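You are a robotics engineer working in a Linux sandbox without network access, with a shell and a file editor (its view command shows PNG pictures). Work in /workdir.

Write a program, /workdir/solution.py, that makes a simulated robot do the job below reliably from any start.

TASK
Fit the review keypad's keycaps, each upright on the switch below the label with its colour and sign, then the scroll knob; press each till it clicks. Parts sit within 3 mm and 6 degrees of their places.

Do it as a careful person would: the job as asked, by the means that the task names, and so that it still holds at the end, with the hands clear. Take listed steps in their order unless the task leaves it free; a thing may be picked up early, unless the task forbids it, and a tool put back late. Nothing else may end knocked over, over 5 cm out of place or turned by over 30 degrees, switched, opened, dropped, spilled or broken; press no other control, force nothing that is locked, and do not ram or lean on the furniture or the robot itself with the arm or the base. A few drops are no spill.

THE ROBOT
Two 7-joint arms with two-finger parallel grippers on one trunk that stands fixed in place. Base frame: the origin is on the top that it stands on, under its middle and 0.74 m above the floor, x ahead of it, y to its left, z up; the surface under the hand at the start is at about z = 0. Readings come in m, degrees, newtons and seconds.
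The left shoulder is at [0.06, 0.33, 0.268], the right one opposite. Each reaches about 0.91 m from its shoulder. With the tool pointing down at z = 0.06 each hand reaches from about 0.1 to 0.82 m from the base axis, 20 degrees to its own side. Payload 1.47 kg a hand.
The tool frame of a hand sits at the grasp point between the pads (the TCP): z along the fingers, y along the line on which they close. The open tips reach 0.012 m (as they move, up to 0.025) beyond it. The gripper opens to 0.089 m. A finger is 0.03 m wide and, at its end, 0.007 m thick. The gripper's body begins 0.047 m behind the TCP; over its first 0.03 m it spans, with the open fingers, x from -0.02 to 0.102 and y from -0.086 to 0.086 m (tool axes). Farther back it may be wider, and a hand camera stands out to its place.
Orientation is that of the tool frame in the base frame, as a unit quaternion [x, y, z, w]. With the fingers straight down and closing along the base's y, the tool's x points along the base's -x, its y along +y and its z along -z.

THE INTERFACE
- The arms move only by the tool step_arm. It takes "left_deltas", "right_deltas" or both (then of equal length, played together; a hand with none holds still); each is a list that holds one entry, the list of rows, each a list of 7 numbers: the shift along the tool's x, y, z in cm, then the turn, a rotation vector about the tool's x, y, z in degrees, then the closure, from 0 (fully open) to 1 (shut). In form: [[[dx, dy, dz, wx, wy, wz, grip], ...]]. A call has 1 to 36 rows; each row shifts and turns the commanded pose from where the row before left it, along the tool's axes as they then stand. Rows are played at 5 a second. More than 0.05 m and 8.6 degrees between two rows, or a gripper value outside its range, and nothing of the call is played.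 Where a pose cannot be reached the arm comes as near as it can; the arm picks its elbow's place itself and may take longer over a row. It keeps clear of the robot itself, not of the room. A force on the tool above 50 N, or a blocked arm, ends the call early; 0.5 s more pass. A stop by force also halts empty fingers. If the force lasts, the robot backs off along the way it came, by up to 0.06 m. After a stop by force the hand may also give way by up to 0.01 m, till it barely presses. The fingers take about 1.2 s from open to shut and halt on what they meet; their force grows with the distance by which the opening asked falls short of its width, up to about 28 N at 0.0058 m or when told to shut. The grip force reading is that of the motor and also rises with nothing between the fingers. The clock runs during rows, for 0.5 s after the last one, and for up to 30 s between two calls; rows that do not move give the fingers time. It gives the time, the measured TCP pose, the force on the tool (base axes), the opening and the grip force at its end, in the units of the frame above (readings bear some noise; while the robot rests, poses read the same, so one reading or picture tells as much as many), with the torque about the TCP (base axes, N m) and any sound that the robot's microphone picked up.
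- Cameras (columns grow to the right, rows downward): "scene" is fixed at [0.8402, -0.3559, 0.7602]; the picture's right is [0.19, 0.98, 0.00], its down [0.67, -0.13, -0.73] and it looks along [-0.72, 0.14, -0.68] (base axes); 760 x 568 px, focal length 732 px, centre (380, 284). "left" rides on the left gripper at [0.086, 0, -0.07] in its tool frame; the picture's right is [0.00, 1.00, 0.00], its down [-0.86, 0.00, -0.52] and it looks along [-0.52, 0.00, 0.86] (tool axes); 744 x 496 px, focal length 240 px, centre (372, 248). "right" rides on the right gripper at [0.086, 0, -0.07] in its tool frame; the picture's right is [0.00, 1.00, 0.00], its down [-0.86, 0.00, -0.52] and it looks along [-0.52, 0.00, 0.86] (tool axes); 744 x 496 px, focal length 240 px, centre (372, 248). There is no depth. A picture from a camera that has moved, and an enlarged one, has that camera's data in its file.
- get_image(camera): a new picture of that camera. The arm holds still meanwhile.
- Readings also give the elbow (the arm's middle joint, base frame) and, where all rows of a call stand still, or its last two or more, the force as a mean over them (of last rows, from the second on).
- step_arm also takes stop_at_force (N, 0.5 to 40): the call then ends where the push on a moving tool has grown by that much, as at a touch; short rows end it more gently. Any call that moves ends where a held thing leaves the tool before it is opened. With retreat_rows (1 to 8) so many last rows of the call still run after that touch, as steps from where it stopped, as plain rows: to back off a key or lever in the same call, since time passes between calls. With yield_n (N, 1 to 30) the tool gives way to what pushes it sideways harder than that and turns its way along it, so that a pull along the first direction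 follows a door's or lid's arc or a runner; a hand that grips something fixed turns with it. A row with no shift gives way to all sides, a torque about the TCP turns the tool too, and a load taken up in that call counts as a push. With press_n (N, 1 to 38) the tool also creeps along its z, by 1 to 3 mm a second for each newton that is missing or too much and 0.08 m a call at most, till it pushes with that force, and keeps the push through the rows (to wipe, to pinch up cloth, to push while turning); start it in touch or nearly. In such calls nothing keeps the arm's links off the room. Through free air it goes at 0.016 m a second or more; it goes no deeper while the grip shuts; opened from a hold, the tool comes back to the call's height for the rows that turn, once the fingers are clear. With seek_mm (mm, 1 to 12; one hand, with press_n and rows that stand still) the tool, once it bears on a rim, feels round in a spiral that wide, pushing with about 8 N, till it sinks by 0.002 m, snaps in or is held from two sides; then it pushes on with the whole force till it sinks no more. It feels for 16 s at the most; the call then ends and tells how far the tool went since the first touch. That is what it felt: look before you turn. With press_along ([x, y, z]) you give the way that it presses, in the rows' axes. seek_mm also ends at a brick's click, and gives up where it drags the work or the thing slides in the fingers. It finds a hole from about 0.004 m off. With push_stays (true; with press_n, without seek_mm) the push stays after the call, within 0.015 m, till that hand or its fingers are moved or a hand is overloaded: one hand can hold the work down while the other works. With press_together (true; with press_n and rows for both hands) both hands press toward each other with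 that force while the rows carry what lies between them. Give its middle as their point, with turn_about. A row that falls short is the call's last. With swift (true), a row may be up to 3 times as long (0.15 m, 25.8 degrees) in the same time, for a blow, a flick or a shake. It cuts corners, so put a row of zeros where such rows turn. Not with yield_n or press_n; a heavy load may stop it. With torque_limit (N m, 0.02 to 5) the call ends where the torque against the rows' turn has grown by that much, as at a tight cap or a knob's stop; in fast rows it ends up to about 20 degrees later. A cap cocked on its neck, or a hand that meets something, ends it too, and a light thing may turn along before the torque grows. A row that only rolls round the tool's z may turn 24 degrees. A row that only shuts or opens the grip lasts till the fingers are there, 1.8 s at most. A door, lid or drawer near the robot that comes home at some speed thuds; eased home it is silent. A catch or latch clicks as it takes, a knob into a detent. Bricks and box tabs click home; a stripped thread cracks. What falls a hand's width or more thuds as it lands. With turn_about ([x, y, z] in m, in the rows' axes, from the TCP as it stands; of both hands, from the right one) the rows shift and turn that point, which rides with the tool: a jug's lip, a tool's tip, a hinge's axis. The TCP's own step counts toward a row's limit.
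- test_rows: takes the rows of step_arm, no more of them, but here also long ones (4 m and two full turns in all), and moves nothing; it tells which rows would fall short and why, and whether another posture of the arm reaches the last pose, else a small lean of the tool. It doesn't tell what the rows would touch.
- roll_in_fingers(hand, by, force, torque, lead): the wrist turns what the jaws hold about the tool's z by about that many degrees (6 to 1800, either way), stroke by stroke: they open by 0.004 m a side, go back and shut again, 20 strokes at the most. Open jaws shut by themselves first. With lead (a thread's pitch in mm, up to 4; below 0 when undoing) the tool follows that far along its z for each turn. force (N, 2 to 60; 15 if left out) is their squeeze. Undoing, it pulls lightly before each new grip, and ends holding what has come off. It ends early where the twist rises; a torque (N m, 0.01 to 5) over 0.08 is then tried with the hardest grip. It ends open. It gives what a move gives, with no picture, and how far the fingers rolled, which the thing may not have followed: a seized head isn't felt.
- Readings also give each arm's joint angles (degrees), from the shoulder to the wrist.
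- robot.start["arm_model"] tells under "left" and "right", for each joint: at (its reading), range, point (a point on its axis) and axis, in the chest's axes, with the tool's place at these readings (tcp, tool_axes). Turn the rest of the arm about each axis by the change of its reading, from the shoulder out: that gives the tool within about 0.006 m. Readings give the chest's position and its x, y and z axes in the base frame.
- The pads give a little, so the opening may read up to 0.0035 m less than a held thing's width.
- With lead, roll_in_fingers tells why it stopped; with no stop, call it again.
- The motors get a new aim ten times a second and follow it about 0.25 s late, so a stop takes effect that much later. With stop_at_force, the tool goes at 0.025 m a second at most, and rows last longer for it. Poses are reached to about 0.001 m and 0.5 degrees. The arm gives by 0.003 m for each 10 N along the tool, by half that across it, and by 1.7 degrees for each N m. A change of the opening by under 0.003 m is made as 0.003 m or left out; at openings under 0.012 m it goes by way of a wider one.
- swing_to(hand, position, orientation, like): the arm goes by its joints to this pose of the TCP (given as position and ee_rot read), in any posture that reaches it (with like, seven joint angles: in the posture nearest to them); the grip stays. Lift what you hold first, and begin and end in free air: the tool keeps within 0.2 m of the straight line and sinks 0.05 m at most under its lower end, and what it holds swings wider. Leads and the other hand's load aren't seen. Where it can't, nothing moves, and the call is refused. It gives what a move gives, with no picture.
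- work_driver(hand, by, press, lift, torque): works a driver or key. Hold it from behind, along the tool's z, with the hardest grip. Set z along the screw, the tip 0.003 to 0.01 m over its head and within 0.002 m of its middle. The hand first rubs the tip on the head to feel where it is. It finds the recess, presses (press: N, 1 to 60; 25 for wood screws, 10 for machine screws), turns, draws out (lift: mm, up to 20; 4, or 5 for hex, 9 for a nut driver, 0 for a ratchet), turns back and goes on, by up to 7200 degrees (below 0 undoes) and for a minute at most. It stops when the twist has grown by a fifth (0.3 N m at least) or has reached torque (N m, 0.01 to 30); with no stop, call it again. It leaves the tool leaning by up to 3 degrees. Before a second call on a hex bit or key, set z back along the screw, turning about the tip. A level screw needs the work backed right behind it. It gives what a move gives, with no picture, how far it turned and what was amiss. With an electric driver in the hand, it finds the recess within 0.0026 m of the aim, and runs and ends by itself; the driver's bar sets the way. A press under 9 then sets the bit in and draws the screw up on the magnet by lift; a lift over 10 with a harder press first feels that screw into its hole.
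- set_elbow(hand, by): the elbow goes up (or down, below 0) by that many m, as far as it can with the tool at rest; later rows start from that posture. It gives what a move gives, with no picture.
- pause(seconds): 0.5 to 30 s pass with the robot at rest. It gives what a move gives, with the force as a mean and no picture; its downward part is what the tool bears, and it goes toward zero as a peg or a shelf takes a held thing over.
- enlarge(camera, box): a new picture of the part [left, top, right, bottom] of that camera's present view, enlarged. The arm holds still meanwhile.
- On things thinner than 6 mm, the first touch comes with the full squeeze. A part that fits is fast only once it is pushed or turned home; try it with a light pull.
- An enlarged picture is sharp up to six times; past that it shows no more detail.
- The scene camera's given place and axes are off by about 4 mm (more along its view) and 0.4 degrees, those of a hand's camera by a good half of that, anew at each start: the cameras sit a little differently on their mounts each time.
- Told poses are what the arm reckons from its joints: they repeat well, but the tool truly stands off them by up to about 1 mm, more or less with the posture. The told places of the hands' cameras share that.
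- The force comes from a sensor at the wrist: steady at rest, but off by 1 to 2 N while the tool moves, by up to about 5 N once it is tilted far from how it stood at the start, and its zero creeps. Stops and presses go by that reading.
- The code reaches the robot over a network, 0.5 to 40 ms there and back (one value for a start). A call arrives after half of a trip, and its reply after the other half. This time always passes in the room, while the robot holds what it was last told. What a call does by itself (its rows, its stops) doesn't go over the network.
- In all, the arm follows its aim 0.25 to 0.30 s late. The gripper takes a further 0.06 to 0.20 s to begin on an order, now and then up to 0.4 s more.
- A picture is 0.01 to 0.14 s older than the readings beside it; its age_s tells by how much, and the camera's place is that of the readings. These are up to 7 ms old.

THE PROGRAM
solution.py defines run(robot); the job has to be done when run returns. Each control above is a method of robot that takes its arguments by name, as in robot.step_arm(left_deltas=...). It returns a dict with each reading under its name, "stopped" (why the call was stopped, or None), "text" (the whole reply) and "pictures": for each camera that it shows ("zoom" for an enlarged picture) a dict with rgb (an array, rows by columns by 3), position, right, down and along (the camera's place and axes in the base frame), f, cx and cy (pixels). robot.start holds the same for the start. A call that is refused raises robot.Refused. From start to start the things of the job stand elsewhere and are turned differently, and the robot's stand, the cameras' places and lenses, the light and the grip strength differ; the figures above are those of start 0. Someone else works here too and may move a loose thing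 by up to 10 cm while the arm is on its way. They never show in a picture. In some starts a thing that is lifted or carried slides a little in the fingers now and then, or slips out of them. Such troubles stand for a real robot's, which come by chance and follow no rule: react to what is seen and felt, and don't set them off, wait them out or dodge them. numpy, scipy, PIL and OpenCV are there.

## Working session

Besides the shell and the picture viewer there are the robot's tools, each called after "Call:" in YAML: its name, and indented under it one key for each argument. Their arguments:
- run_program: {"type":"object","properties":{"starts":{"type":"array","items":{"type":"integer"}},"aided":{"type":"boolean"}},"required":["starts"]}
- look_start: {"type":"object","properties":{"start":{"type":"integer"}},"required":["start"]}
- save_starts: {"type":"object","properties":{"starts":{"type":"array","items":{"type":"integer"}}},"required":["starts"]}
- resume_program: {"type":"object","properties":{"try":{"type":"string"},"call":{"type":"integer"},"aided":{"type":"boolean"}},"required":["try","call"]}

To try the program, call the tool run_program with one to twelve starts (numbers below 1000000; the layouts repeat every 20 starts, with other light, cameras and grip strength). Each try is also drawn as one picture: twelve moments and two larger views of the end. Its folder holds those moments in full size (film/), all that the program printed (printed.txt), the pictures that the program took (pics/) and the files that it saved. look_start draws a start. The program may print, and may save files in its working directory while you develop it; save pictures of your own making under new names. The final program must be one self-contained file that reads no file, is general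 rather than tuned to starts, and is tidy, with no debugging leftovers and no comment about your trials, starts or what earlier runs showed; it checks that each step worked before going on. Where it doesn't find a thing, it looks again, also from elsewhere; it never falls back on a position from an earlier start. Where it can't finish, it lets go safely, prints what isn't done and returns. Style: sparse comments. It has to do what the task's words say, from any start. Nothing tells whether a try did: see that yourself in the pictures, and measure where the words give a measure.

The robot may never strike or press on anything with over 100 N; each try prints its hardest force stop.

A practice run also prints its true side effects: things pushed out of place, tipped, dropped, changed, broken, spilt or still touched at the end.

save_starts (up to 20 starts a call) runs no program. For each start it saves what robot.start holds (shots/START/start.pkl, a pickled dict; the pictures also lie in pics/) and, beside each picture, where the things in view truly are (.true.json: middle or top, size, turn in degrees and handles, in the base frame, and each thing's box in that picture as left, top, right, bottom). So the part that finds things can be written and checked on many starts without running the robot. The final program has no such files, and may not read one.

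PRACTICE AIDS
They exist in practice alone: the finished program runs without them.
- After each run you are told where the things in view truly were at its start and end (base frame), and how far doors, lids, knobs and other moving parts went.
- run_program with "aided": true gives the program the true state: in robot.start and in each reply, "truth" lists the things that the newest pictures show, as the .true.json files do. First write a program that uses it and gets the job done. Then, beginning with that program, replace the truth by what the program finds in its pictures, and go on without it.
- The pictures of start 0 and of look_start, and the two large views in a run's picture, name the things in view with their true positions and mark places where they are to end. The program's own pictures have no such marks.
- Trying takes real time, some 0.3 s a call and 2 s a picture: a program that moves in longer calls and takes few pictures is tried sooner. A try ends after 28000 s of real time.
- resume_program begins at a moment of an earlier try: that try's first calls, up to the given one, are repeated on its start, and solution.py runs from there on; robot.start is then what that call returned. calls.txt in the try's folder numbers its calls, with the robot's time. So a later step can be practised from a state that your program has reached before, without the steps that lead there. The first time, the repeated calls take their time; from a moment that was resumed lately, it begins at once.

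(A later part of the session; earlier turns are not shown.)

```bash
cd /workdir && sleep 1; sed -n 420,860p solution.py
```

```text
        wanted, tint = ((colour - colour.mean()) / (colour.max() + 1) for colour in (self.ground, seen))
        if np.linalg.norm(wanted) < 0.2:
            return np.linalg.norm(tint) < 0.22
        return np.linalg.norm(tint) > 0.14 and wanted @ tint > 0.85 * np.linalg.norm(wanted) * np.linalg.norm(tint)


class Part:
    def __init__(self, name, size, x, y, peg_top):
        self.name, self.size = name, np.array(size)
        self.seat = shift(x, y, SEAT + size[2])     # on the keypad
        self.travel = peg_top - SEAT
        self.pose, self.edges = None, None
        self.on, self.home, self.tries = False, False, 0

    def outlook(self, angle):
        """How far out from the labels' middle its seat lies, on the camera's side of a hand turned by that angle."""
        return turn("z", angle)[:2, 0] @ (self.seat[:2, 3] - LABELS_MIDDLE)

    def box(self, pose, margin=0.0):
        return pose @ shift(z=-self.size[2] / 2), self.size + 2 * margin

    def corners(self, pose, margin):
        middle, size = self.box(pose, margin)
        return carry(middle, (np.array(list(np.ndindex(2, 2, 2))) - 0.5) * size)

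    def facing(self, view, pose, boxes):
        """Its edges that the camera can see."""
        edges = Edges(LOOK_SCALE * self.edges.points, self.edges.tangents, self.edges.contrast)
        depth = -edges.points[:, 2:]
        normals = np.where(depth < 0.1 * MM, UP, np.cross(edges.tangents, UP) + UP * (depth < 3 * MM))
        towards = carry(inverse(pose), view.pose[:3, 3]) - edges.points
        return edges[((normals * towards).sum(1) > 5 * MM) & view.shows(carry(pose, edges.points), boxes)]

    def refine(self, view, guess, leeway, boxes=(), start=None):
        """Its pose from its edges, and the share of them that agree."""
        pose = guess if start is None else start
        least = 3 * view.grain(pose[:3, 3])
        for reaches in ((1.5 * MM, 0.8 * MM), (0.5 * MM, 0.3 * MM)):
            pose, agree = fit(view, guess, self.facing(view, pose, boxes), leeway, np.maximum(reaches, least), pose)
        return pose, agree.mean()


class Keycap(Part):
    def __init__(self, name, x, y, width):
        super().__init__(name, (width, CAP_DEPTH, CAP_HEIGHT), x, y, STEM_TOP)
        self.label = shift(x, y + LABEL_RISE)
        self.sign = None

    def label_edges(self):
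        """They go by hue where there is one, as the plate may shine brighter than the label."""
        colour = np.ones(3) if self.sign is None else linear(self.sign.ground)
        return rectangle(*self.label[:3, 3], self.size[0], LABEL_HEIGHT, 8, colour - 0.9 * colour.mean())

    def read_label(self, view, keypad):
        keypad, agree = fit(view, keypad, self.label_edges(), [MM, MM] + [1e-5] * 4, (1.5 * MM, 0.6 * MM))
        if agree.mean() < 0.75:
            return
        self.sign = Sign(view, keypad @ self.label, self.size[0])
        self.edges = (self.sign.edges + rectangle(0, 0, 0, *self.sign.size, 12)
                      + rectangle(0, 0, -CAP_BEVEL, *self.size[:2], 12)
                      + rectangle(0, 0, -CAP_HEIGHT, *self.size[:2], 24))

    def search(self, view, plane, picture, pitch, angles, least):
        """Poses at which a flat picture shows its sign and colour: (score, pose), best first."""
        found = matches(picture @ self.sign.towards_ink, self.sign.template(pitch), pitch, angles, least)
        return [(score, plane @ pose) for score, pose in found]

    def has_colour(self, view, pose):
        return self.sign.has_colour(view, pose)


class Knob(Part):
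    def __init__(self):
        super().__init__("scroll knob", (KNOB_WIDTH, KNOB_WIDTH, KNOB_HEIGHT), *np.multiply(SHAFT, MM), SHAFT_TOP)
        self.edges = circle(0, KNOB_WIDTH / 2, 72) + circle(-KNOB_SIDE, KNOB_WIDTH / 2, 72)

    def search(self, view, plane, picture, pitch, angles, least):
        return [(score, plane @ pose) for score, pose in rings(picture, pitch, KNOB_WIDTH / 2) if score > least - 0.2]

    def has_colour(self, view, pose):
        colour = view.flat(pose, (14 * MM, 14 * MM), MM).mean((0, 1))
        return np.ptp(colour) < 0.25 * colour.max() and colour.max() > 60


def locate(part, view, guesses, around, angles, leeway, boxes=()):
    """A part near one of the guesses: its score, the share of its edges that agree, and its pose."""
    found = []
    for guess in guesses:
        pitch = max(0.25 * MM, 0.8 * view.grain(guess[:3, 3]))
        picture = view.flat(guess, part.size[:2].max() + 2 * np.array([around, around]), pitch)
        found += part.search(view, guess, picture, pitch, angles, 0.65)
    # A lone star looks alike in five turns: the keycap's edges decide.
    best, rivals = max((score for score, _ in found), default=0), []
    for score, pose in sorted(found, key=lambda match: -match[0]):
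        if score > best - 0.03 and all(abs(wrap(yaw_of(pose) - yaw_of(rival))) > 30 for rival in rivals):
            rivals.append(pose)
    pose, agreement = max((part.refine(view, rival, leeway, boxes) for rival in rivals), key=lambda pair: pair[1],
                          default=(None, 0))
    return (best, agreement, pose) if agreement > 0.5 else (0, 0, None)



# ---------------------------------------------------------------- the hand

def tool_pose(reply, side):
    return frame(Rotation.from_quat(reply[side + "_ee_rot"]).as_matrix(), reply[side + "_position"])


def camera_pose(picture):
    axes = np.transpose([picture["right"], picture["down"], picture["along"]])
    return frame(Rotation.from_matrix(axes).as_matrix(), picture["position"])


def above(pose):
    return at_height(pose, max(CARRY_HEIGHT, pose[2, 3]))


def row_between(start, end, grip):
    step = difference(start, end)
    return np.r_[100 * step[:3], np.degrees(step[3:]), grip].tolist()


def rows_along(poses, grip, stride=0.035, swivel=8.0):
    rows = []
    for start, end in zip(poses, poses[1:]):
        way, spin = end[:3, 3] - start[:3, 3], difference(start, end)[3:]
        count = int(max(np.linalg.norm(way) / stride, np.degrees(np.linalg.norm(spin)) / swivel)) + 1
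        steps = [shift(*share * way) @ start @ twist(np.r_[0, 0, 0, share * spin]) for share in np.linspace(0, 1, count + 1)]
        rows += [row_between(a, b, grip) for a, b in zip(steps, steps[1:])]
    return rows


class Hand:
    """The right hand with its camera."""

    def __init__(self, robot):
        self.robot, self.chain = robot, Chain(robot.start)
        self.grip, self.clicked, self.dropped = 0.0, False, False
        self.note(robot.start)
        self.lens = robot.start["pictures"]["right"]
        self.told_mount = self.mount = inverse(self.pose) @ camera_pose(self.lens)

    def note(self, reply):
        self.pose, self.posture = tool_pose(reply, "right"), np.array(reply["right_joint angles"])
        self.opening, self.force = reply["right_opening"], np.array(reply["right_wrist_force"])
        self.stopped = reply["stopped"]
        self.dropped |= "left the tool" in str(self.stopped)
        self.clicked |= any(sound in str(reply.get("heard")) for sound in ("snap", "click"))

    def still(self, count):
        return [[0, 0, 0, 0, 0, 0, self.grip]] * count

    def play(self, rows, **options):
        for first in range(0, len(rows), 36):
            self.note(self.robot.step_arm(right_deltas=[rows[first:first + 36]], **options))
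            if self.stopped:
                break

    def move(self, *poses, stride=0.035, **options):
        """Goes through the poses in straight lines; tells whether it got to the last."""
        for route in (poses, poses[-1:]):
            self.play(rows_along([self.pose, *route], self.grip, stride) + self.still(2), **options)
            miss = difference(poses[-1], self.pose)
            distance, angle = np.linalg.norm(miss[:3]), np.degrees(np.linalg.norm(miss[3:]))
            if distance < 2.5 * MM and angle < 2:
                return True
            if self.stopped or distance > 15 * MM or angle > 10:
                break
        return False

    def feel_to(self, target):
        return self.move(target, stride=5 * MM, stop_at_force=5)

    def settle_at(self, target, point):
        """Goes to the target, with most care for this point of the tool; the arm takes tiny steps only with a hop."""
        goal = carry(target, point)
        for _ in range(5):
            if not self.move(shift(z=3 * MM) @ target, target):
                raise Trouble("the hand doesn't get there")
            miss = goal - carry(self.pose, point)
            if np.linalg.norm(miss[:2]) < 0.3 * MM:
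                break
            target = shift(*0.8 * miss) @ self.pose

    def rise(self, height):
        for _ in range(2):
            if self.pose[2, 3] < height - 3 * MM:
                self.move(at_height(self.pose, height), stride=0.015 if self.pose[2, 3] < 0.07 else 0.035)

    def open_to(self, opening):
        grip = float(np.clip(1 - opening / FULL_OPENING, 0, 1))
        if grip != self.grip:
            self.grip = grip
            self.play(self.still(1))

    def press(self, force, side_force):
        """Pushes straight down, giving way to a harder push from the side."""
        self.play(self.still(6), press_n=force, yield_n=side_force, press_along=(-self.pose[2, :3]).tolist())

    def test(self, poses):
        rows = [row_between(a, b, self.grip) for a, b in zip([self.pose] + poses, poses)]
        return self.robot.test_rows(right_deltas=[rows])["text"]

    def reaches(self, target):
        text = self.test([target])
        return "every row is in reach" in text or "another posture of the arm reaches" in text

    def ways(self, start, target):
        """Poses on the way to a target: straight or bowed away from the shoulder, turning either way round."""
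        foot = self.chain.shoulder * (1, 1, 0)
        spin = wrap(yaw_of(target) - yaw_of(start))
        for angle in (spin, spin - np.copysign(360, spin)):
            for bow in (0, 0.12):
                poses = []
                for share in (0.25, 0.5, 0.75):
                    point = (1 - share) * start[:3, 3] + share * target[:3, 3]
                    outward = (point - foot) * (1, 1, 0)
                    radius = np.linalg.norm(outward)
                    point += outward / radius * np.clip(0.26 - radius, 0, bow * np.sin(np.pi * share))
                    poses.append(shift(*point) @ turn("z", share * angle) @ frame(start[:3, :3], 0))
                yield poses + [target]

    def way_over(self, low, first=()):
        """A way to above a pose, from which the arm can sink to it, all in its present posture; or None."""
        for poses in self.ways(first[-1] if first else self.pose, above(low)):
            if "every row is in reach" in self.test([*first, *poses, shift(z=-3 * MM) @ low]):
                return poses
        return None

    def glide(self, low):
        """Goes to above a pose with the fingers down all the way."""
        self.rise(CARRY_HEIGHT)
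        poses = self.way_over(low)
        arrived = poses is not None and self.move(*poses)
        if poses is not None and self.stopped:
            raise Trouble(self.stopped)
        return arrived

    def swing(self, target, posture):
        """Goes to the target by the joints, as high over the desk as their detour calls for."""
        for height in (0.12, 0.15, 0.19, 0.25):
            start, end = (at_height(pose, max(height, pose[2, 3])) for pose in (self.pose, target))
            first, last = (self.chain.solve(pose, [seed])[0][0] for pose, seed in ((start, self.posture), (end, posture)))
            lowest, stray = self.chain.sag(first, last)
            if lowest > 0.06 + np.clip(2 * (stray - 0.04), 0, 0.15):
                break
        self.rise(height)
        try:
            self.note(self.robot.swing_to(hand="right", position=end[:3, 3].tolist(), like=last.tolist(),
                                          orientation=Rotation.from_matrix(end[:3, :3]).as_quat().tolist()))
        except self.robot.Refused:
            return False
        if self.stopped:
            raise Trouble(self.stopped)
        return self.move(target)

    def travel(self, low, posture=None):
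        """Takes the empty hand to above a pose, in that posture or an easy one; tells whether it got there."""
        if posture is None:
            postures, strain = self.chain.options(low, CARRY_HEIGHT)
            if not len(postures):
                return False
            posture = postures[(strain + self.chain.effort(self.posture[None], postures)[0]).argmin()]
        unfolded = np.r_[UNFOLDED, (self.posture[6] + posture[6]) / 2]
        return (self.swing(above(low), posture)
                or self.swing(self.chain.forward(unfolded[None])[0][0], unfolded) and self.swing(above(low), posture)
                or self.glide(low))

    def boxes(self, body=True):
        """The fingers and the gripper's body, as they block the camera's view."""
        fingers = [(self.pose @ shift(0, side * (self.opening / 2 + 5 * MM), -5 * MM), (0.026, 12 * MM, 0.06))
                   for side in (-1, 1)]
        return fingers + body * [(self.pose @ shift(z=-0.05), (0.04, self.opening + 0.07, 0.09))]

    def whole_view(self):
        """What the camera would show, without taking a picture."""
        return View(self.lens["rgb"], self.lens["f"], np.array([self.lens["cx"], self.lens["cy"]]), self.pose @ self.mount)

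    def look(self, points):
        """A picture, enlarged as far as it still shows these points."""
        size = np.array(self.lens["rgb"].shape[1::-1])
        pixels = np.clip(self.whole_view().project(points), 0, size)
        unit = size // np.gcd(*size)
        extent = unit * int(np.ceil(np.clip((np.ptp(pixels, axis=0) / unit).max(), size[0] / unit[0] / 6, np.gcd(*size))))
        corner = np.clip((pixels.min(0) + pixels.max(0) - extent) / 2, 0, size - extent).astype(int)
        picture = self.robot.enlarge(camera="right", box=np.r_[corner, corner + extent].tolist())["pictures"]["zoom"]
        return View(picture["rgb"], picture["f"], np.array([picture["cx"], picture["cy"]]), self.pose @ self.mount)

    def vantage(self, x, y, z, yaw, height):
        """The tool pose that has the camera that high over a point, and the fingers out of its way."""
        return pointing_down(x, y, z + height, yaw) @ shift(0.2 * height) @ shift(*-self.mount[:3, 3])


# ---------------------------------------------------------------- the job

FLAT = [4 * MM] * 3 + [0.005, 0.005, 0.1]       # leeway of a fit to something that stands level
ALL_ROUND = range(0, 360, 5)
OVERVIEWS = [(0.28, -0.15, 180), (0.36, -0.3, 90), (0.36, 0.0, -90), (0.42, -0.15, 180)]
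MOST_TRIES = 6


def grip_from_above(yaw, rise=GRIP_RISE):
    return turn("z", yaw) @ shift(z=rise) @ turn("x", 180)


class Job:
    def __init__(self, robot):
        self.robot, self.hand = robot, Hand(robot)
        self.caps = [Keycap(f"{width} mm keycap for the switch at ({x}, {y}) mm", x * MM, y * MM, width * MM)
                     for x, y, width in SWITCHES]
        self.knob = Knob()
        self.parts = self.caps + [self.knob]
        self.keypad = None
        self.holding, self.held = None, None    # the part in the fingers and its pose in the tool frame
        self.vacant = []                        # places that parts were taken from
        self.dice = np.random.default_rng(0)    # varies the plan when a part has to be tried again

    def work(self):
        self.park_left_arm()
        self.find_keypad()
        self.calibrate()
        self.read_labels()
        self.survey(self.parts)
        for group in (self.caps, [self.knob]):
            while waiting := [part for part in group if not part.home]:
                part = min(waiting, key=lambda part: (part.tries, -self.radius(part.pose)))
                if part.tries == MOST_TRIES:
                    raise Trouble("too many tries")
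                try:
                    self.mount(part)
                except Trouble as trouble:
                    print(f"{part.name}: {trouble}")
                    part.tries += 1
                    self.recover(part)
        self.inspect()

    def radius(self, pose):
        return 0 if pose is None else np.linalg.norm(pose[:2, 3] - self.hand.chain.shoulder[:2])

    def park_left_arm(self):
        start = tool_pose(self.robot.start, "left")
        high = at_height(start, max(start[2, 3], 0.33))
        rows = rows_along([start, high, frame(high[:3, :3], (0.33, 0.33, 0.33))], 0)
        self.hand.note(self.robot.step_arm(left_deltas=[rows]))

    def overviews(self):
        """Takes the camera to one place after another high over the desk."""
        for x, y, yaw in OVERVIEWS:
            if self.hand.travel(self.hand.vantage(x, y, 0, yaw, 0.42)):
                yield

    # ------------------------------------------------------------ the keypad

    def fitted_boxes(self, keypad):
        return [part.box(keypad @ part.seat @ shift(z=-1.5 * MM), 1.4 * MM) for part in self.parts if part.on]

    def keypad_edges(self, view, keypad):
        """The labels' outlines and the fitted keycaps' signs, where nothing hides them."""
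        boxes = self.hand.boxes() + self.fitted_boxes(keypad)
        if self.holding:
            boxes.append(self.holding.box(self.hand.pose @ self.held, 2 * MM))
        edges = [cap.label_edges() for cap in self.caps]
        for cap in self.caps:
            if cap.home:
                sign = cap.sign.edges[::len(cap.sign.edges.points) // 20]
                edges.append(Edges(carry(cap.seat, sign.points), sign.tangents, sign.contrast))
        edges = sum(edges[1:], edges[0])
        return edges[view.shows(carry(keypad, edges.points), boxes)]

    def measure_keypad(self, guess, doubt=4 * MM, tilt=0.015):
        """From a new picture, the share of the keypad's edges that agree and its pose; None if it isn't there."""
        points = carry(guess, self.keypad_edges(self.hand.whole_view(), guess).points)
        if len(points) < 30:
            return 0, None
        view = self.hand.look(np.vstack([points + side * (doubt + 2 * MM) for side in np.vstack([np.eye(3), -np.eye(3)])]))
        leeway = [doubt, doubt, min(doubt, 0.4 * tilt), tilt, tilt, 10 * doubt]
        pose = guess
        for reaches in ((max(1.5 * doubt, 2 * MM), 2 * MM), (MM, 0.6 * MM)):
            pose, agree = fit(view, guess, self.keypad_edges(view, pose), leeway, reaches, pose)
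        return (agree.mean(), pose) if agree.mean() > 0.6 and agree.sum() > 25 else (0, None)

    def follow_keypad(self, doubt):
        _, keypad = self.measure_keypad(self.keypad, doubt, tilt=0.003)
        if keypad is None:
            raise Trouble("the keypad isn't where it was")
        self.keypad = keypad

    def keypad_views(self):
        """Looks at the keypad's last place from one side after another: its pose as seen, or None."""
        for yaw in (180, 100, 260, 140, 220, 0):
            if self.hand.travel(self.hand.vantage(*carry(self.keypad, (*LABELS_MIDDLE, 0)), yaw, 0.21)):
                yield self.measure_keypad(self.keypad)[1]

    def find_keypad(self):
        seen = None if self.keypad is None else next(self.keypad_views(), None)
        self.keypad = at_height(levelled(self.search_keypad() if seen is None else seen), PAD_SIZE[2])

    def search_keypad(self):
        """Looks for the pattern that the labels and fitted keycaps make on the dark plate."""
        pitch = 2 * MM
        x, y = grid(PAD_SIZE[:2], pitch)
        pattern = np.zeros(x.shape)
        for cap in self.caps:
            column = abs(x - cap.seat[0, 3]) < cap.size[0] / 2
            pattern[column & (abs(y - cap.label[1, 3]) < LABEL_HEIGHT / 2)] = 1
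            pattern[column & (abs(y - cap.seat[1, 3]) < CAP_DEPTH / 2)] = cap.on
        pattern = detail(cv2.GaussianBlur(pattern, (0, 0), 1))
        plane, size = shift(0.33, -0.1, PAD_SIZE[2] + CAP_HEIGHT * np.mean([cap.on for cap in self.caps])), (0.6, 0.9)
        for _ in self.overviews():
            picture = self.hand.look(carry(plane, rectangle(0, 0, 0, *size, 3).points)).flat(plane, size, pitch)
            vivid = detail(2 * picture.max(2) - picture.min(2))
            found = [(score, *self.measure_keypad(at_height(plane @ pose, PAD_SIZE[2])))
                     for score, pose in distinct(matches(vivid, pattern, pitch, range(0, 360, 3), 0.35), 0.02, 3)]
            score, agreement, pose = max(found, key=lambda match: match[0] + match[1], default=(0, 0, None))
            if agreement > 0.8:
                return pose
        raise Trouble("the keypad is nowhere to be seen")

    def calibrate(self):
        """Finds how the camera sits on the hand from three views of the keypad."""
        hand = self.hand

        def residuals(state):
            mount, keypad = hand.told_mount @ twist(state[:6]), self.keypad @ twist(np.r_[state[6:8], 0, 0, 0, state[8]])
            misses = [difference(keypad, tool @ mount @ sight) / ([0.4 * MM] * 3 + [0.002] * 3) for tool, sight in sights]
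            return np.concatenate(misses + [state[:6] / ([3 * MM] * 3 + [0.005] * 3)])

        for _ in range(3):
            sights = [(hand.pose, inverse(hand.pose @ hand.mount) @ seen)
                      for seen in islice(self.keypad_views(), 3) if seen is not None]
            if len(sights) == 3:
                result = least_squares(residuals, np.zeros(9), x_scale=MM)
                if abs(result.fun).max() < 5:
                    hand.mount = hand.told_mount @ twist(result.x[:6])
                    self.keypad = hand.pose @ hand.mount @ sights[-1][1]
                    return
            self.find_keypad()
        raise Trouble("the keypad can't be measured")

    def read_labels(self):
        for _ in range(2):
```

```bash
cd /workdir && sleep 1; sed -n 860,1300p solution.py
```

```text
        for _ in range(2):
            for keypad in self.keypad_views():
                if keypad is None:
                    break
                for cap in self.caps:
                    if cap.sign is None:
                        cap.read_label(self.hand.look(cap.corners(keypad @ cap.label, 0)), keypad)
                if all(cap.sign for cap in self.caps):
                    return
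            self.find_keypad()
        raise Trouble("a label can't be read")

    def sits(self, part, keypad):
        seat = keypad @ part.seat
        view = self.hand.look(part.corners(seat, 6 * MM))
        score, _, pose = locate(part, view, [seat], 5 * MM, (-5, 0, 5), FLAT, self.hand.boxes())
        return score > 0.6 and apart(pose, seat) < 3 * MM and abs(wrap(yaw_of(pose) - yaw_of(seat))) < 6

    def inspect(self):
        """Looks whether every part sits on its seat."""
        unseen = self.parts
        for keypad in islice(self.keypad_views(), 4):
            if keypad is not None:
                unseen = [part for part in unseen if not self.sits(part, keypad)]
            if not unseen:
                return
        for part in unseen:
            print(f"Not sure: the {part.name} clicked, but isn't seen on its seat.")

    # ------------------------------------------------------------ loose parts

    def sightings(self, plane, size):
        """The loose parts on a patch of the desk: (score, pose, part)."""
        view = self.hand.look(carry(plane, rectangle(0, 0, 0, *size, 3).points))
        picture = view.flat(plane, size, MM)
        taken = [cap.label for cap in self.caps] + [part.seat for part in self.parts if part.on]
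        taken = view.project(carry(self.keypad, np.array(taken)[:, :3, 3]))
        found = []
        for part in (part for part in self.parts if not part.on):
            for _, rough in distinct(part.search(view, plane, picture, MM, range(0, 360, 15), 0.6), 8 * MM, 8):
                gap = np.linalg.norm(taken - view.project(rough[:3, 3]), axis=1).min() * view.grain(rough[:3, 3])
                if gap > 8 * MM and part.has_colour(view, rough):
                    score, _, pose = locate(part, view, [rough], 4 * MM, ALL_ROUND, FLAT)
                    if score > 0.8:
                        found.append((score, pose, part))
        return found

    def survey(self, wanted):
        """Looks the desk over, patch by patch and from several sides, until these parts are found."""
        known = [part.pose for part in wanted if part.pose is not None]
        centre = known[0] if known else shift(0.3, -0.3)
        patches = [shift(centre[0, 3] + 0.15 * i, centre[1, 3] + 0.24 * j, 0.02) for i in range(-3, 4) for j in range(-4, 5)]
        patches = [patch for patch in patches if 0.07 < patch[0, 3] < 0.62 and -0.7 < patch[1, 3] < 0.3]
        patches.append(shift(*carry(self.keypad, 0.022 * UP)))
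        centre = at_height(centre, max(centre[2, 3], 0.02))
        patches.sort(key=lambda patch: apart(patch, centre) + 8 * abs(patch[2, 3] - centre[2, 3]))
        for _ in self.overviews():
            found, assigned = [], {}
            for patch in patches:
                if self.hand.whole_view().shows(patch[None, :3, 3], self.hand.boxes())[0]:
                    found += self.sightings(patch, (0.2, 0.29))
                    assigned = self.assign(found)
                    if all(part in assigned for part in wanted):
                        break
            for part, pose in assigned.items():
                part.pose = pose
            wanted = [part for part in wanted if part not in assigned]
            if not wanted:
                return
        for part in wanted:
            part.pose = None

    def assign(self, found):
        """Gives each sighting to the part it is most like; twins go by their last place, else by their turn."""
        common = np.degrees(np.angle(sum(score ** 20 * np.exp(1j * np.radians(yaw_of(pose))) for score, pose, _ in found)))

        def merit(sighting):
            score, pose, part = sighting
            if part.pose is not None:
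                return score + 0.03 * (apart(pose, part.pose) < 0.01)
            return score + 0.03 * (abs(wrap(yaw_of(pose) - common)) < 90)

        assigned = {}
        for score, pose, part in sorted(found, key=merit, reverse=True):
            best = max(other[0] for other in found if apart(pose, other[1]) < 0.012)
            if part not in assigned and score > best - 0.025 and all(apart(pose, other) > 0.012 for other in assigned.values()):
                assigned[part] = pose
        return assigned

    # ------------------------------------------------------------ planning

    def fingers_fit(self, part, tool, opening):
        """Whether the fingers, open that wide, are clear of the other parts and the keypad."""
        boxes = [other.box(self.keypad @ other.seat if other.on else other.pose, 1.5 * MM)
                 for other in self.parts if other is not part and (other.on or other.pose is not None)]
        boxes.append((self.keypad @ shift(z=-PAD_SIZE[2] / 2), PAD_SIZE + 3 * MM))
        tips = [(x, side * (opening / 2 + y), TIP) for side in (-1, 1) for y in (0, FINGER_THICKNESS)
                for x in np.linspace(-0.5, 0.5, 5) * FINGER_WIDTH]
        return not hidden(carry(tool, tips), tool[:3, 3] + UP, boxes).any()

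    def span(self, part, grip):
        """The part's width between the fingers."""
        return part.size[1] if part is self.knob else abs(grip[:3, 1]) @ part.size

    def plans(self, part, routes):
        """Of the routes (grip, where the part goes, extra cost), those that the arm can do, easiest first."""
        hand, chain, ranked = self.hand, self.hand.chain, []
        for grip, goal, extra in routes:
            if not self.fingers_fit(part, part.pose @ grip, self.span(part, grip) + 8 * MM):
                continue
            (takes, take_strain), (puts, put_strain) = (chain.options(pose @ grip, CARRY_HEIGHT) for pose in (part.pose, goal))
            for kind in set(chain.wrist_kind(takes)) & set(chain.wrist_kind(puts)):
                first, last = chain.wrist_kind(takes) == kind, chain.wrist_kind(puts) == kind
                costs = (take_strain[first] + 0.3 * chain.effort(hand.posture[None], takes[first])[0]
                         + (put_strain[last] + 2 * chain.effort(takes[first], puts[last])).min(1))
                ranked.append((costs.min() + extra + part.tries * self.dice.random(), grip, goal, takes[first][costs.argmin()]))
        for _, grip, goal, posture in sorted(ranked, key=lambda plan: plan[0]):
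            if hand.reaches(part.pose @ grip) and hand.reaches(goal @ grip):
                yield grip, goal, posture

    def direct_routes(self, part):
        """Fingers go between the rows, as keycaps in a row stand too close; the camera best faces the labels."""
        seat = self.keypad @ part.seat
        for angle in (0, 180):
            extra = (5 if part is self.knob else 0.7) * (part.outlook(angle) > 0.02)
            for yaw in range(0, 360, 45) if part is self.knob else [angle]:
                yield grip_from_above(yaw), seat @ turn("z", angle - yaw), extra

    def staging_routes(self, part):
        """Any grip, to a free place where the arm has more room."""
        for place in self.free_places(part)[:1]:
            for angle in range(0, 360, 90):
                for lean, offset in ((0, 0), (0, -5), (0, 5), (-12, 0), (12, 0), (-20, -4), (20, 4)):
                    grip = (turn("z", angle) @ shift(offset * MM, 0, -8 * MM) @ turn("y", lean)
                            @ grip_from_above(0, GRIP_RISE + (8 + abs(lean) / 10) * MM))
                    yield grip, place @ turn("z", yaw_of(part.pose)), abs(lean) / 10 + abs(offset) / 10

    def free_places(self, part):
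        """Where the part can be laid, best first."""
        others = [other.pose for other in self.parts if other is not part and not other.on and other.pose is not None]

        def room(place):
            off_keypad = (abs(carry(inverse(self.keypad), place[:3, 3])) - PAD_SIZE / 2)[:2].max() + 0.011
            return min([apart(place, other) for other in others] + [off_keypad, 0.06])

        places = [place @ shift(z=part.size[2]) for place in self.vacant if room(place) > 0.036]
        return sorted(places, key=lambda place: 0.1 * abs(self.radius(place) - 0.3) - room(place))

    # ------------------------------------------------------------ handling

    def mount(self, part):
        if part.on:
            self.come_back_to(part)
        else:
            if part.pose is None:
                raise Trouble("not found")
            goal = self.fetch(part, self.direct_routes(part))
            if goal is None:
                self.restage(part)
                goal = self.fetch(part, self.direct_routes(part))
            if goal is None:
                raise Trouble("no grip suits its place")
            self.set_on(part, goal)
        if not part.home:
            self.press_home(part)
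        self.hand.rise(CARRY_HEIGHT)

    def restage(self, part):
        goal = self.fetch(part, self.staging_routes(part))
        if goal is None:
            raise Trouble("no grip reaches it")
        self.lay_down(part, goal)

    def fetch(self, part, routes):
        """Takes the part by a route on which the arm can also carry it: where it is to go, or None."""
        hand = self.hand
        for grip, goal, posture in islice(self.plans(part, routes), 4):
            hand.open_to(self.span(part, grip) + 10 * MM)
            tool = part.pose @ grip
            if hand.travel(tool, posture) and hand.way_over(goal @ grip, first=[shift(z=-2 * MM) @ tool, above(tool)]):
                self.take(part, grip)
                return goal
        return None

    def take(self, part, grip):
        hand, span = self.hand, self.span(part, grip)
        view = hand.look(part.corners(part.pose, 0.012))
        score, _, pose = locate(part, view, [part.pose], 0.012, ALL_ROUND, FLAT, hand.boxes(body=False))
        if score < 0.8 or not part.has_colour(view, pose):
            raise Trouble("it isn't where it was")
        turned = abs(wrap(yaw_of(pose) - yaw_of(part.pose))) > 12
        part.pose = levelled(pose)
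        target = part.pose @ grip
        if turned or not self.fingers_fit(part, target, span + 6 * MM):
            raise Trouble("it has been moved")
        if not (hand.move(shift(z=0.018) @ target) and hand.feel_to(target)):
            raise Trouble("the fingers didn't get round it")
        hand.open_to(0)
        if abs(hand.opening - span) > 3 * MM:
            hand.open_to(max(hand.opening, span) + 8 * MM)
            raise Trouble("the fingers didn't shut on it")
        self.holding, self.held, hand.dropped = part, inverse(hand.pose) @ part.pose, False
        self.held[1, 3] = 0
        if part.pose[2, 3] < part.size[2] + 8 * MM:
            self.vacant.append(shift(*part.pose[:3, 3] - part.size[2] * UP))
        hand.rise(CARRY_HEIGHT)
        self.check_hold()

    def check_hold(self):
        hand = self.hand
        if hand.dropped:
            hand.play(hand.still(6))
            hand.dropped = False
        if hand.opening < 12 * MM:
            self.holding.pose, self.holding = at_height(levelled(hand.pose @ self.held), 0.02), None
            raise Trouble("it slipped out of the fingers")

    def carry_over(self, tool):
        arrived = self.hand.glide(tool)
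        self.check_hold()
        if not arrived:
            raise Trouble("the arm finds no way to carry it")

    def measure_held(self):
        """Updates the held part's pose in the tool frame; it may have slid or turned between the pads."""
        self.check_hold()
        hand, part = self.hand, self.holding
        view = hand.look(part.corners(hand.pose @ self.held, 6 * MM))
        middle = self.held[:3, 3]
        guesses = [hand.pose @ shift(*middle + slide * MM * UP) @ turn("y", tip) @ shift(*-middle) @ self.held
                   for slide in (0, 2.5, 5, 7.5, -2.5) for tip in (0, -7, 7, -14, 14, -22, 22)]
        boxes = hand.boxes(body=False) + self.fitted_boxes(self.keypad)
        leeway = [3 * MM] * 3 + [0.03, 0.03, 0.02]
        found = [locate(part, view, guesses[:1], 8 * MM, (-3, 0, 3), leeway, boxes)]
        if found[0][1] < 0.85:
            found.append(locate(part, view, guesses, 8 * MM, (-3, 0, 3), leeway, boxes))
            found.append((0, *part.refine(view, guesses[0], leeway, boxes)[::-1]))
        _, agreement, pose = max(found, key=lambda match: match[1])
        if agreement <= 0.5:
            raise Trouble("it doesn't sit right in the fingers")
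        self.held = inverse(hand.pose) @ pose

    def lay_down(self, part, goal):
        hand = self.hand
        target = goal @ inverse(self.held)
        self.carry_over(target)
        hand.move(shift(z=0.03) @ target)
        hand.feel_to(shift(z=-4 * MM) @ target)
        self.check_hold()
        if hand.pose[2, 3] > target[2, 3] + 10 * MM:
            self.vacant = [place for place in self.vacant if apart(place, goal) > 0.02]
            raise Trouble("something lies where it was to go")
        part.pose = at_height(levelled(hand.pose @ self.held), goal[2, 3])
        self.let_go()
        hand.rise(CARRY_HEIGHT)

    def let_go(self):
        self.hand.open_to(self.hand.opening + 6 * MM)
        self.holding = None

    def seated(self, part):
        """The tool pose that has the held part on its seat."""
        target = self.keypad @ part.seat @ inverse(self.held)
        if part is self.knob:
            spin = yaw_of(self.hand.pose) - yaw_of(target)
            target = self.keypad @ part.seat @ turn("z", spin) @ inverse(self.held)
        return target

    def set_on(self, part, goal):
        """Puts the held part onto its stem and lets go of it."""
        hand = self.hand
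        self.carry_over(goal @ inverse(self.held))
        self.measure_held()
        self.follow_keypad(3 * MM)
        if not (hand.move(at_height(self.seated(part), hand.pose[2, 3] - 4 * MM))
                and hand.feel_to(shift(z=part.travel + 5 * MM) @ self.seated(part))):
            raise Trouble("something is in the way over its place")
        hand.clicked = False
        for x, y in ((0, 0), (0, 0), (-1, 0), (1, 0), (0, 1), (0, -1), (-2, 0), (2, 0)):
            self.measure_held()
            self.follow_keypad(0.7 * MM)
            hand.settle_at(shift(z=part.travel + 2 * MM) @ self.seated(part) @ shift(0.8 * x * MM, 0.8 * y * MM),
                           point=carry(self.held, -part.size[2] * UP))
            if self.enters(part):
                break
            hand.move(at_height(hand.pose, self.seated(part)[2, 3] + part.travel + 5 * MM), stride=4 * MM)
        else:
            raise Trouble("it doesn't go onto its stem")
        if not hand.clicked:
            self.follow_keypad(0.7 * MM)
            if apart(hand.pose, self.seated(part)) > 2.5 * MM:
                raise Trouble("it went down beside its stem")
        self.let_go()
        part.on, part.home = True, hand.clicked

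    def enters(self, part):
        """Lowers the held part with a light push; tells whether it went over its stem."""
        hand = self.hand
        for _ in range(3):
            hand.press(7, side_force=1.5)
            self.check_hold()
            if hand.clicked or hand.pose[2, 3] < self.seated(part)[2, 3] + STEM_ENTERED:
                return True
            if hand.force[2] > 4:
                break
        return False

    def come_back_to(self, part):
        seat = self.keypad @ part.seat
        angles = sorted((0, 180, 90, 270), key=part.outlook)
        if not any(self.hand.travel(seat @ grip_from_above(angle, TIP)) for angle in angles):
            raise Trouble("the arm doesn't get to it")
        self.follow_keypad(3 * MM)

    def press_home(self, part):
        """Presses the part with the shut fingertips, harder and harder, till it clicks."""
        hand, seat = self.hand, self.keypad @ part.seat
        home = pointing_down(*seat[:3, 3] + TIP * UP, yaw_of(hand.pose))
        ready = shift(z=7 * MM) @ home
        if not hand.move(at_height(hand.pose, ready[2, 3]), ready, stride=8 * MM):
            raise Trouble("the fingers don't get over it")
        hand.open_to(0)
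        hand.clicked = False
        for force in (8, 16, 24, 31, 38, 38):
            if apart(hand.pose, home) > 3 * MM:
                hand.move(at_height(hand.pose, ready[2, 3]), ready, stride=8 * MM)
            hand.press(force, side_force=3)
            height = hand.pose[2, 3] - home[2, 3]
            if force > 8 and not -2.5 * MM < height < STEM_ENTERED:
                part.on, part.pose = False, shift(z=max(height, 0)) @ seat
                raise Trouble("it doesn't sit right on its stem")
            if hand.clicked or hand.stopped:
                break
        else:
            # The arm yields like a spring: aiming this much deeper pushes with about 45 N.
            hand.move(shift(z=-13.5 * MM) @ hand.pose, stride=3 * MM)
            hand.move(ready, stride=8 * MM)
        part.home = hand.clicked
        if not part.home:
            raise Trouble("it didn't click")

    def put_back(self):
        hand, part = self.hand, self.holding
        hand.rise(CARRY_HEIGHT)
        self.check_hold()
        for place in self.free_places(part)[:4]:
            for yaw in (yaw_of(hand.pose @ self.held), yaw_of(part.pose)):
                goal = place @ turn("z", yaw)
                tool = goal @ inverse(self.held)
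                if self.fingers_fit(part, tool, hand.opening + 8 * MM) and hand.way_over(tool):
                    return self.lay_down(part, goal)
        return self.lay_down(part, part.pose)

    def empty_hand(self):
        for _ in range(3):
            try:
                if self.holding:
                    self.put_back()
            except Trouble as trouble:
                print(f"Putting a part back: {trouble}")
        if self.holding:
            self.hand.feel_to(at_height(self.hand.pose, TIP + 2 * MM))
            self.let_go()
        self.hand.rise(CARRY_HEIGHT)

    def recover(self, part):
        self.empty_hand()
        self.find_keypad()
        if not part.on:
            self.survey([part])

    def leave(self):
        self.empty_hand()
        self.hand.rise(0.2)
        self.hand.open_to(FULL_OPENING)


def run(robot):
    job = Job(robot)
    try:
        job.work()
    except (Trouble, robot.Refused) as trouble:
        print(f"Giving up: {trouble}")
    job.leave()
    for part in job.parts:
        if not part.home:
            print(f"Not done: the {part.name} is {'not clicked home' if part.on else 'not fitted'}.")
```

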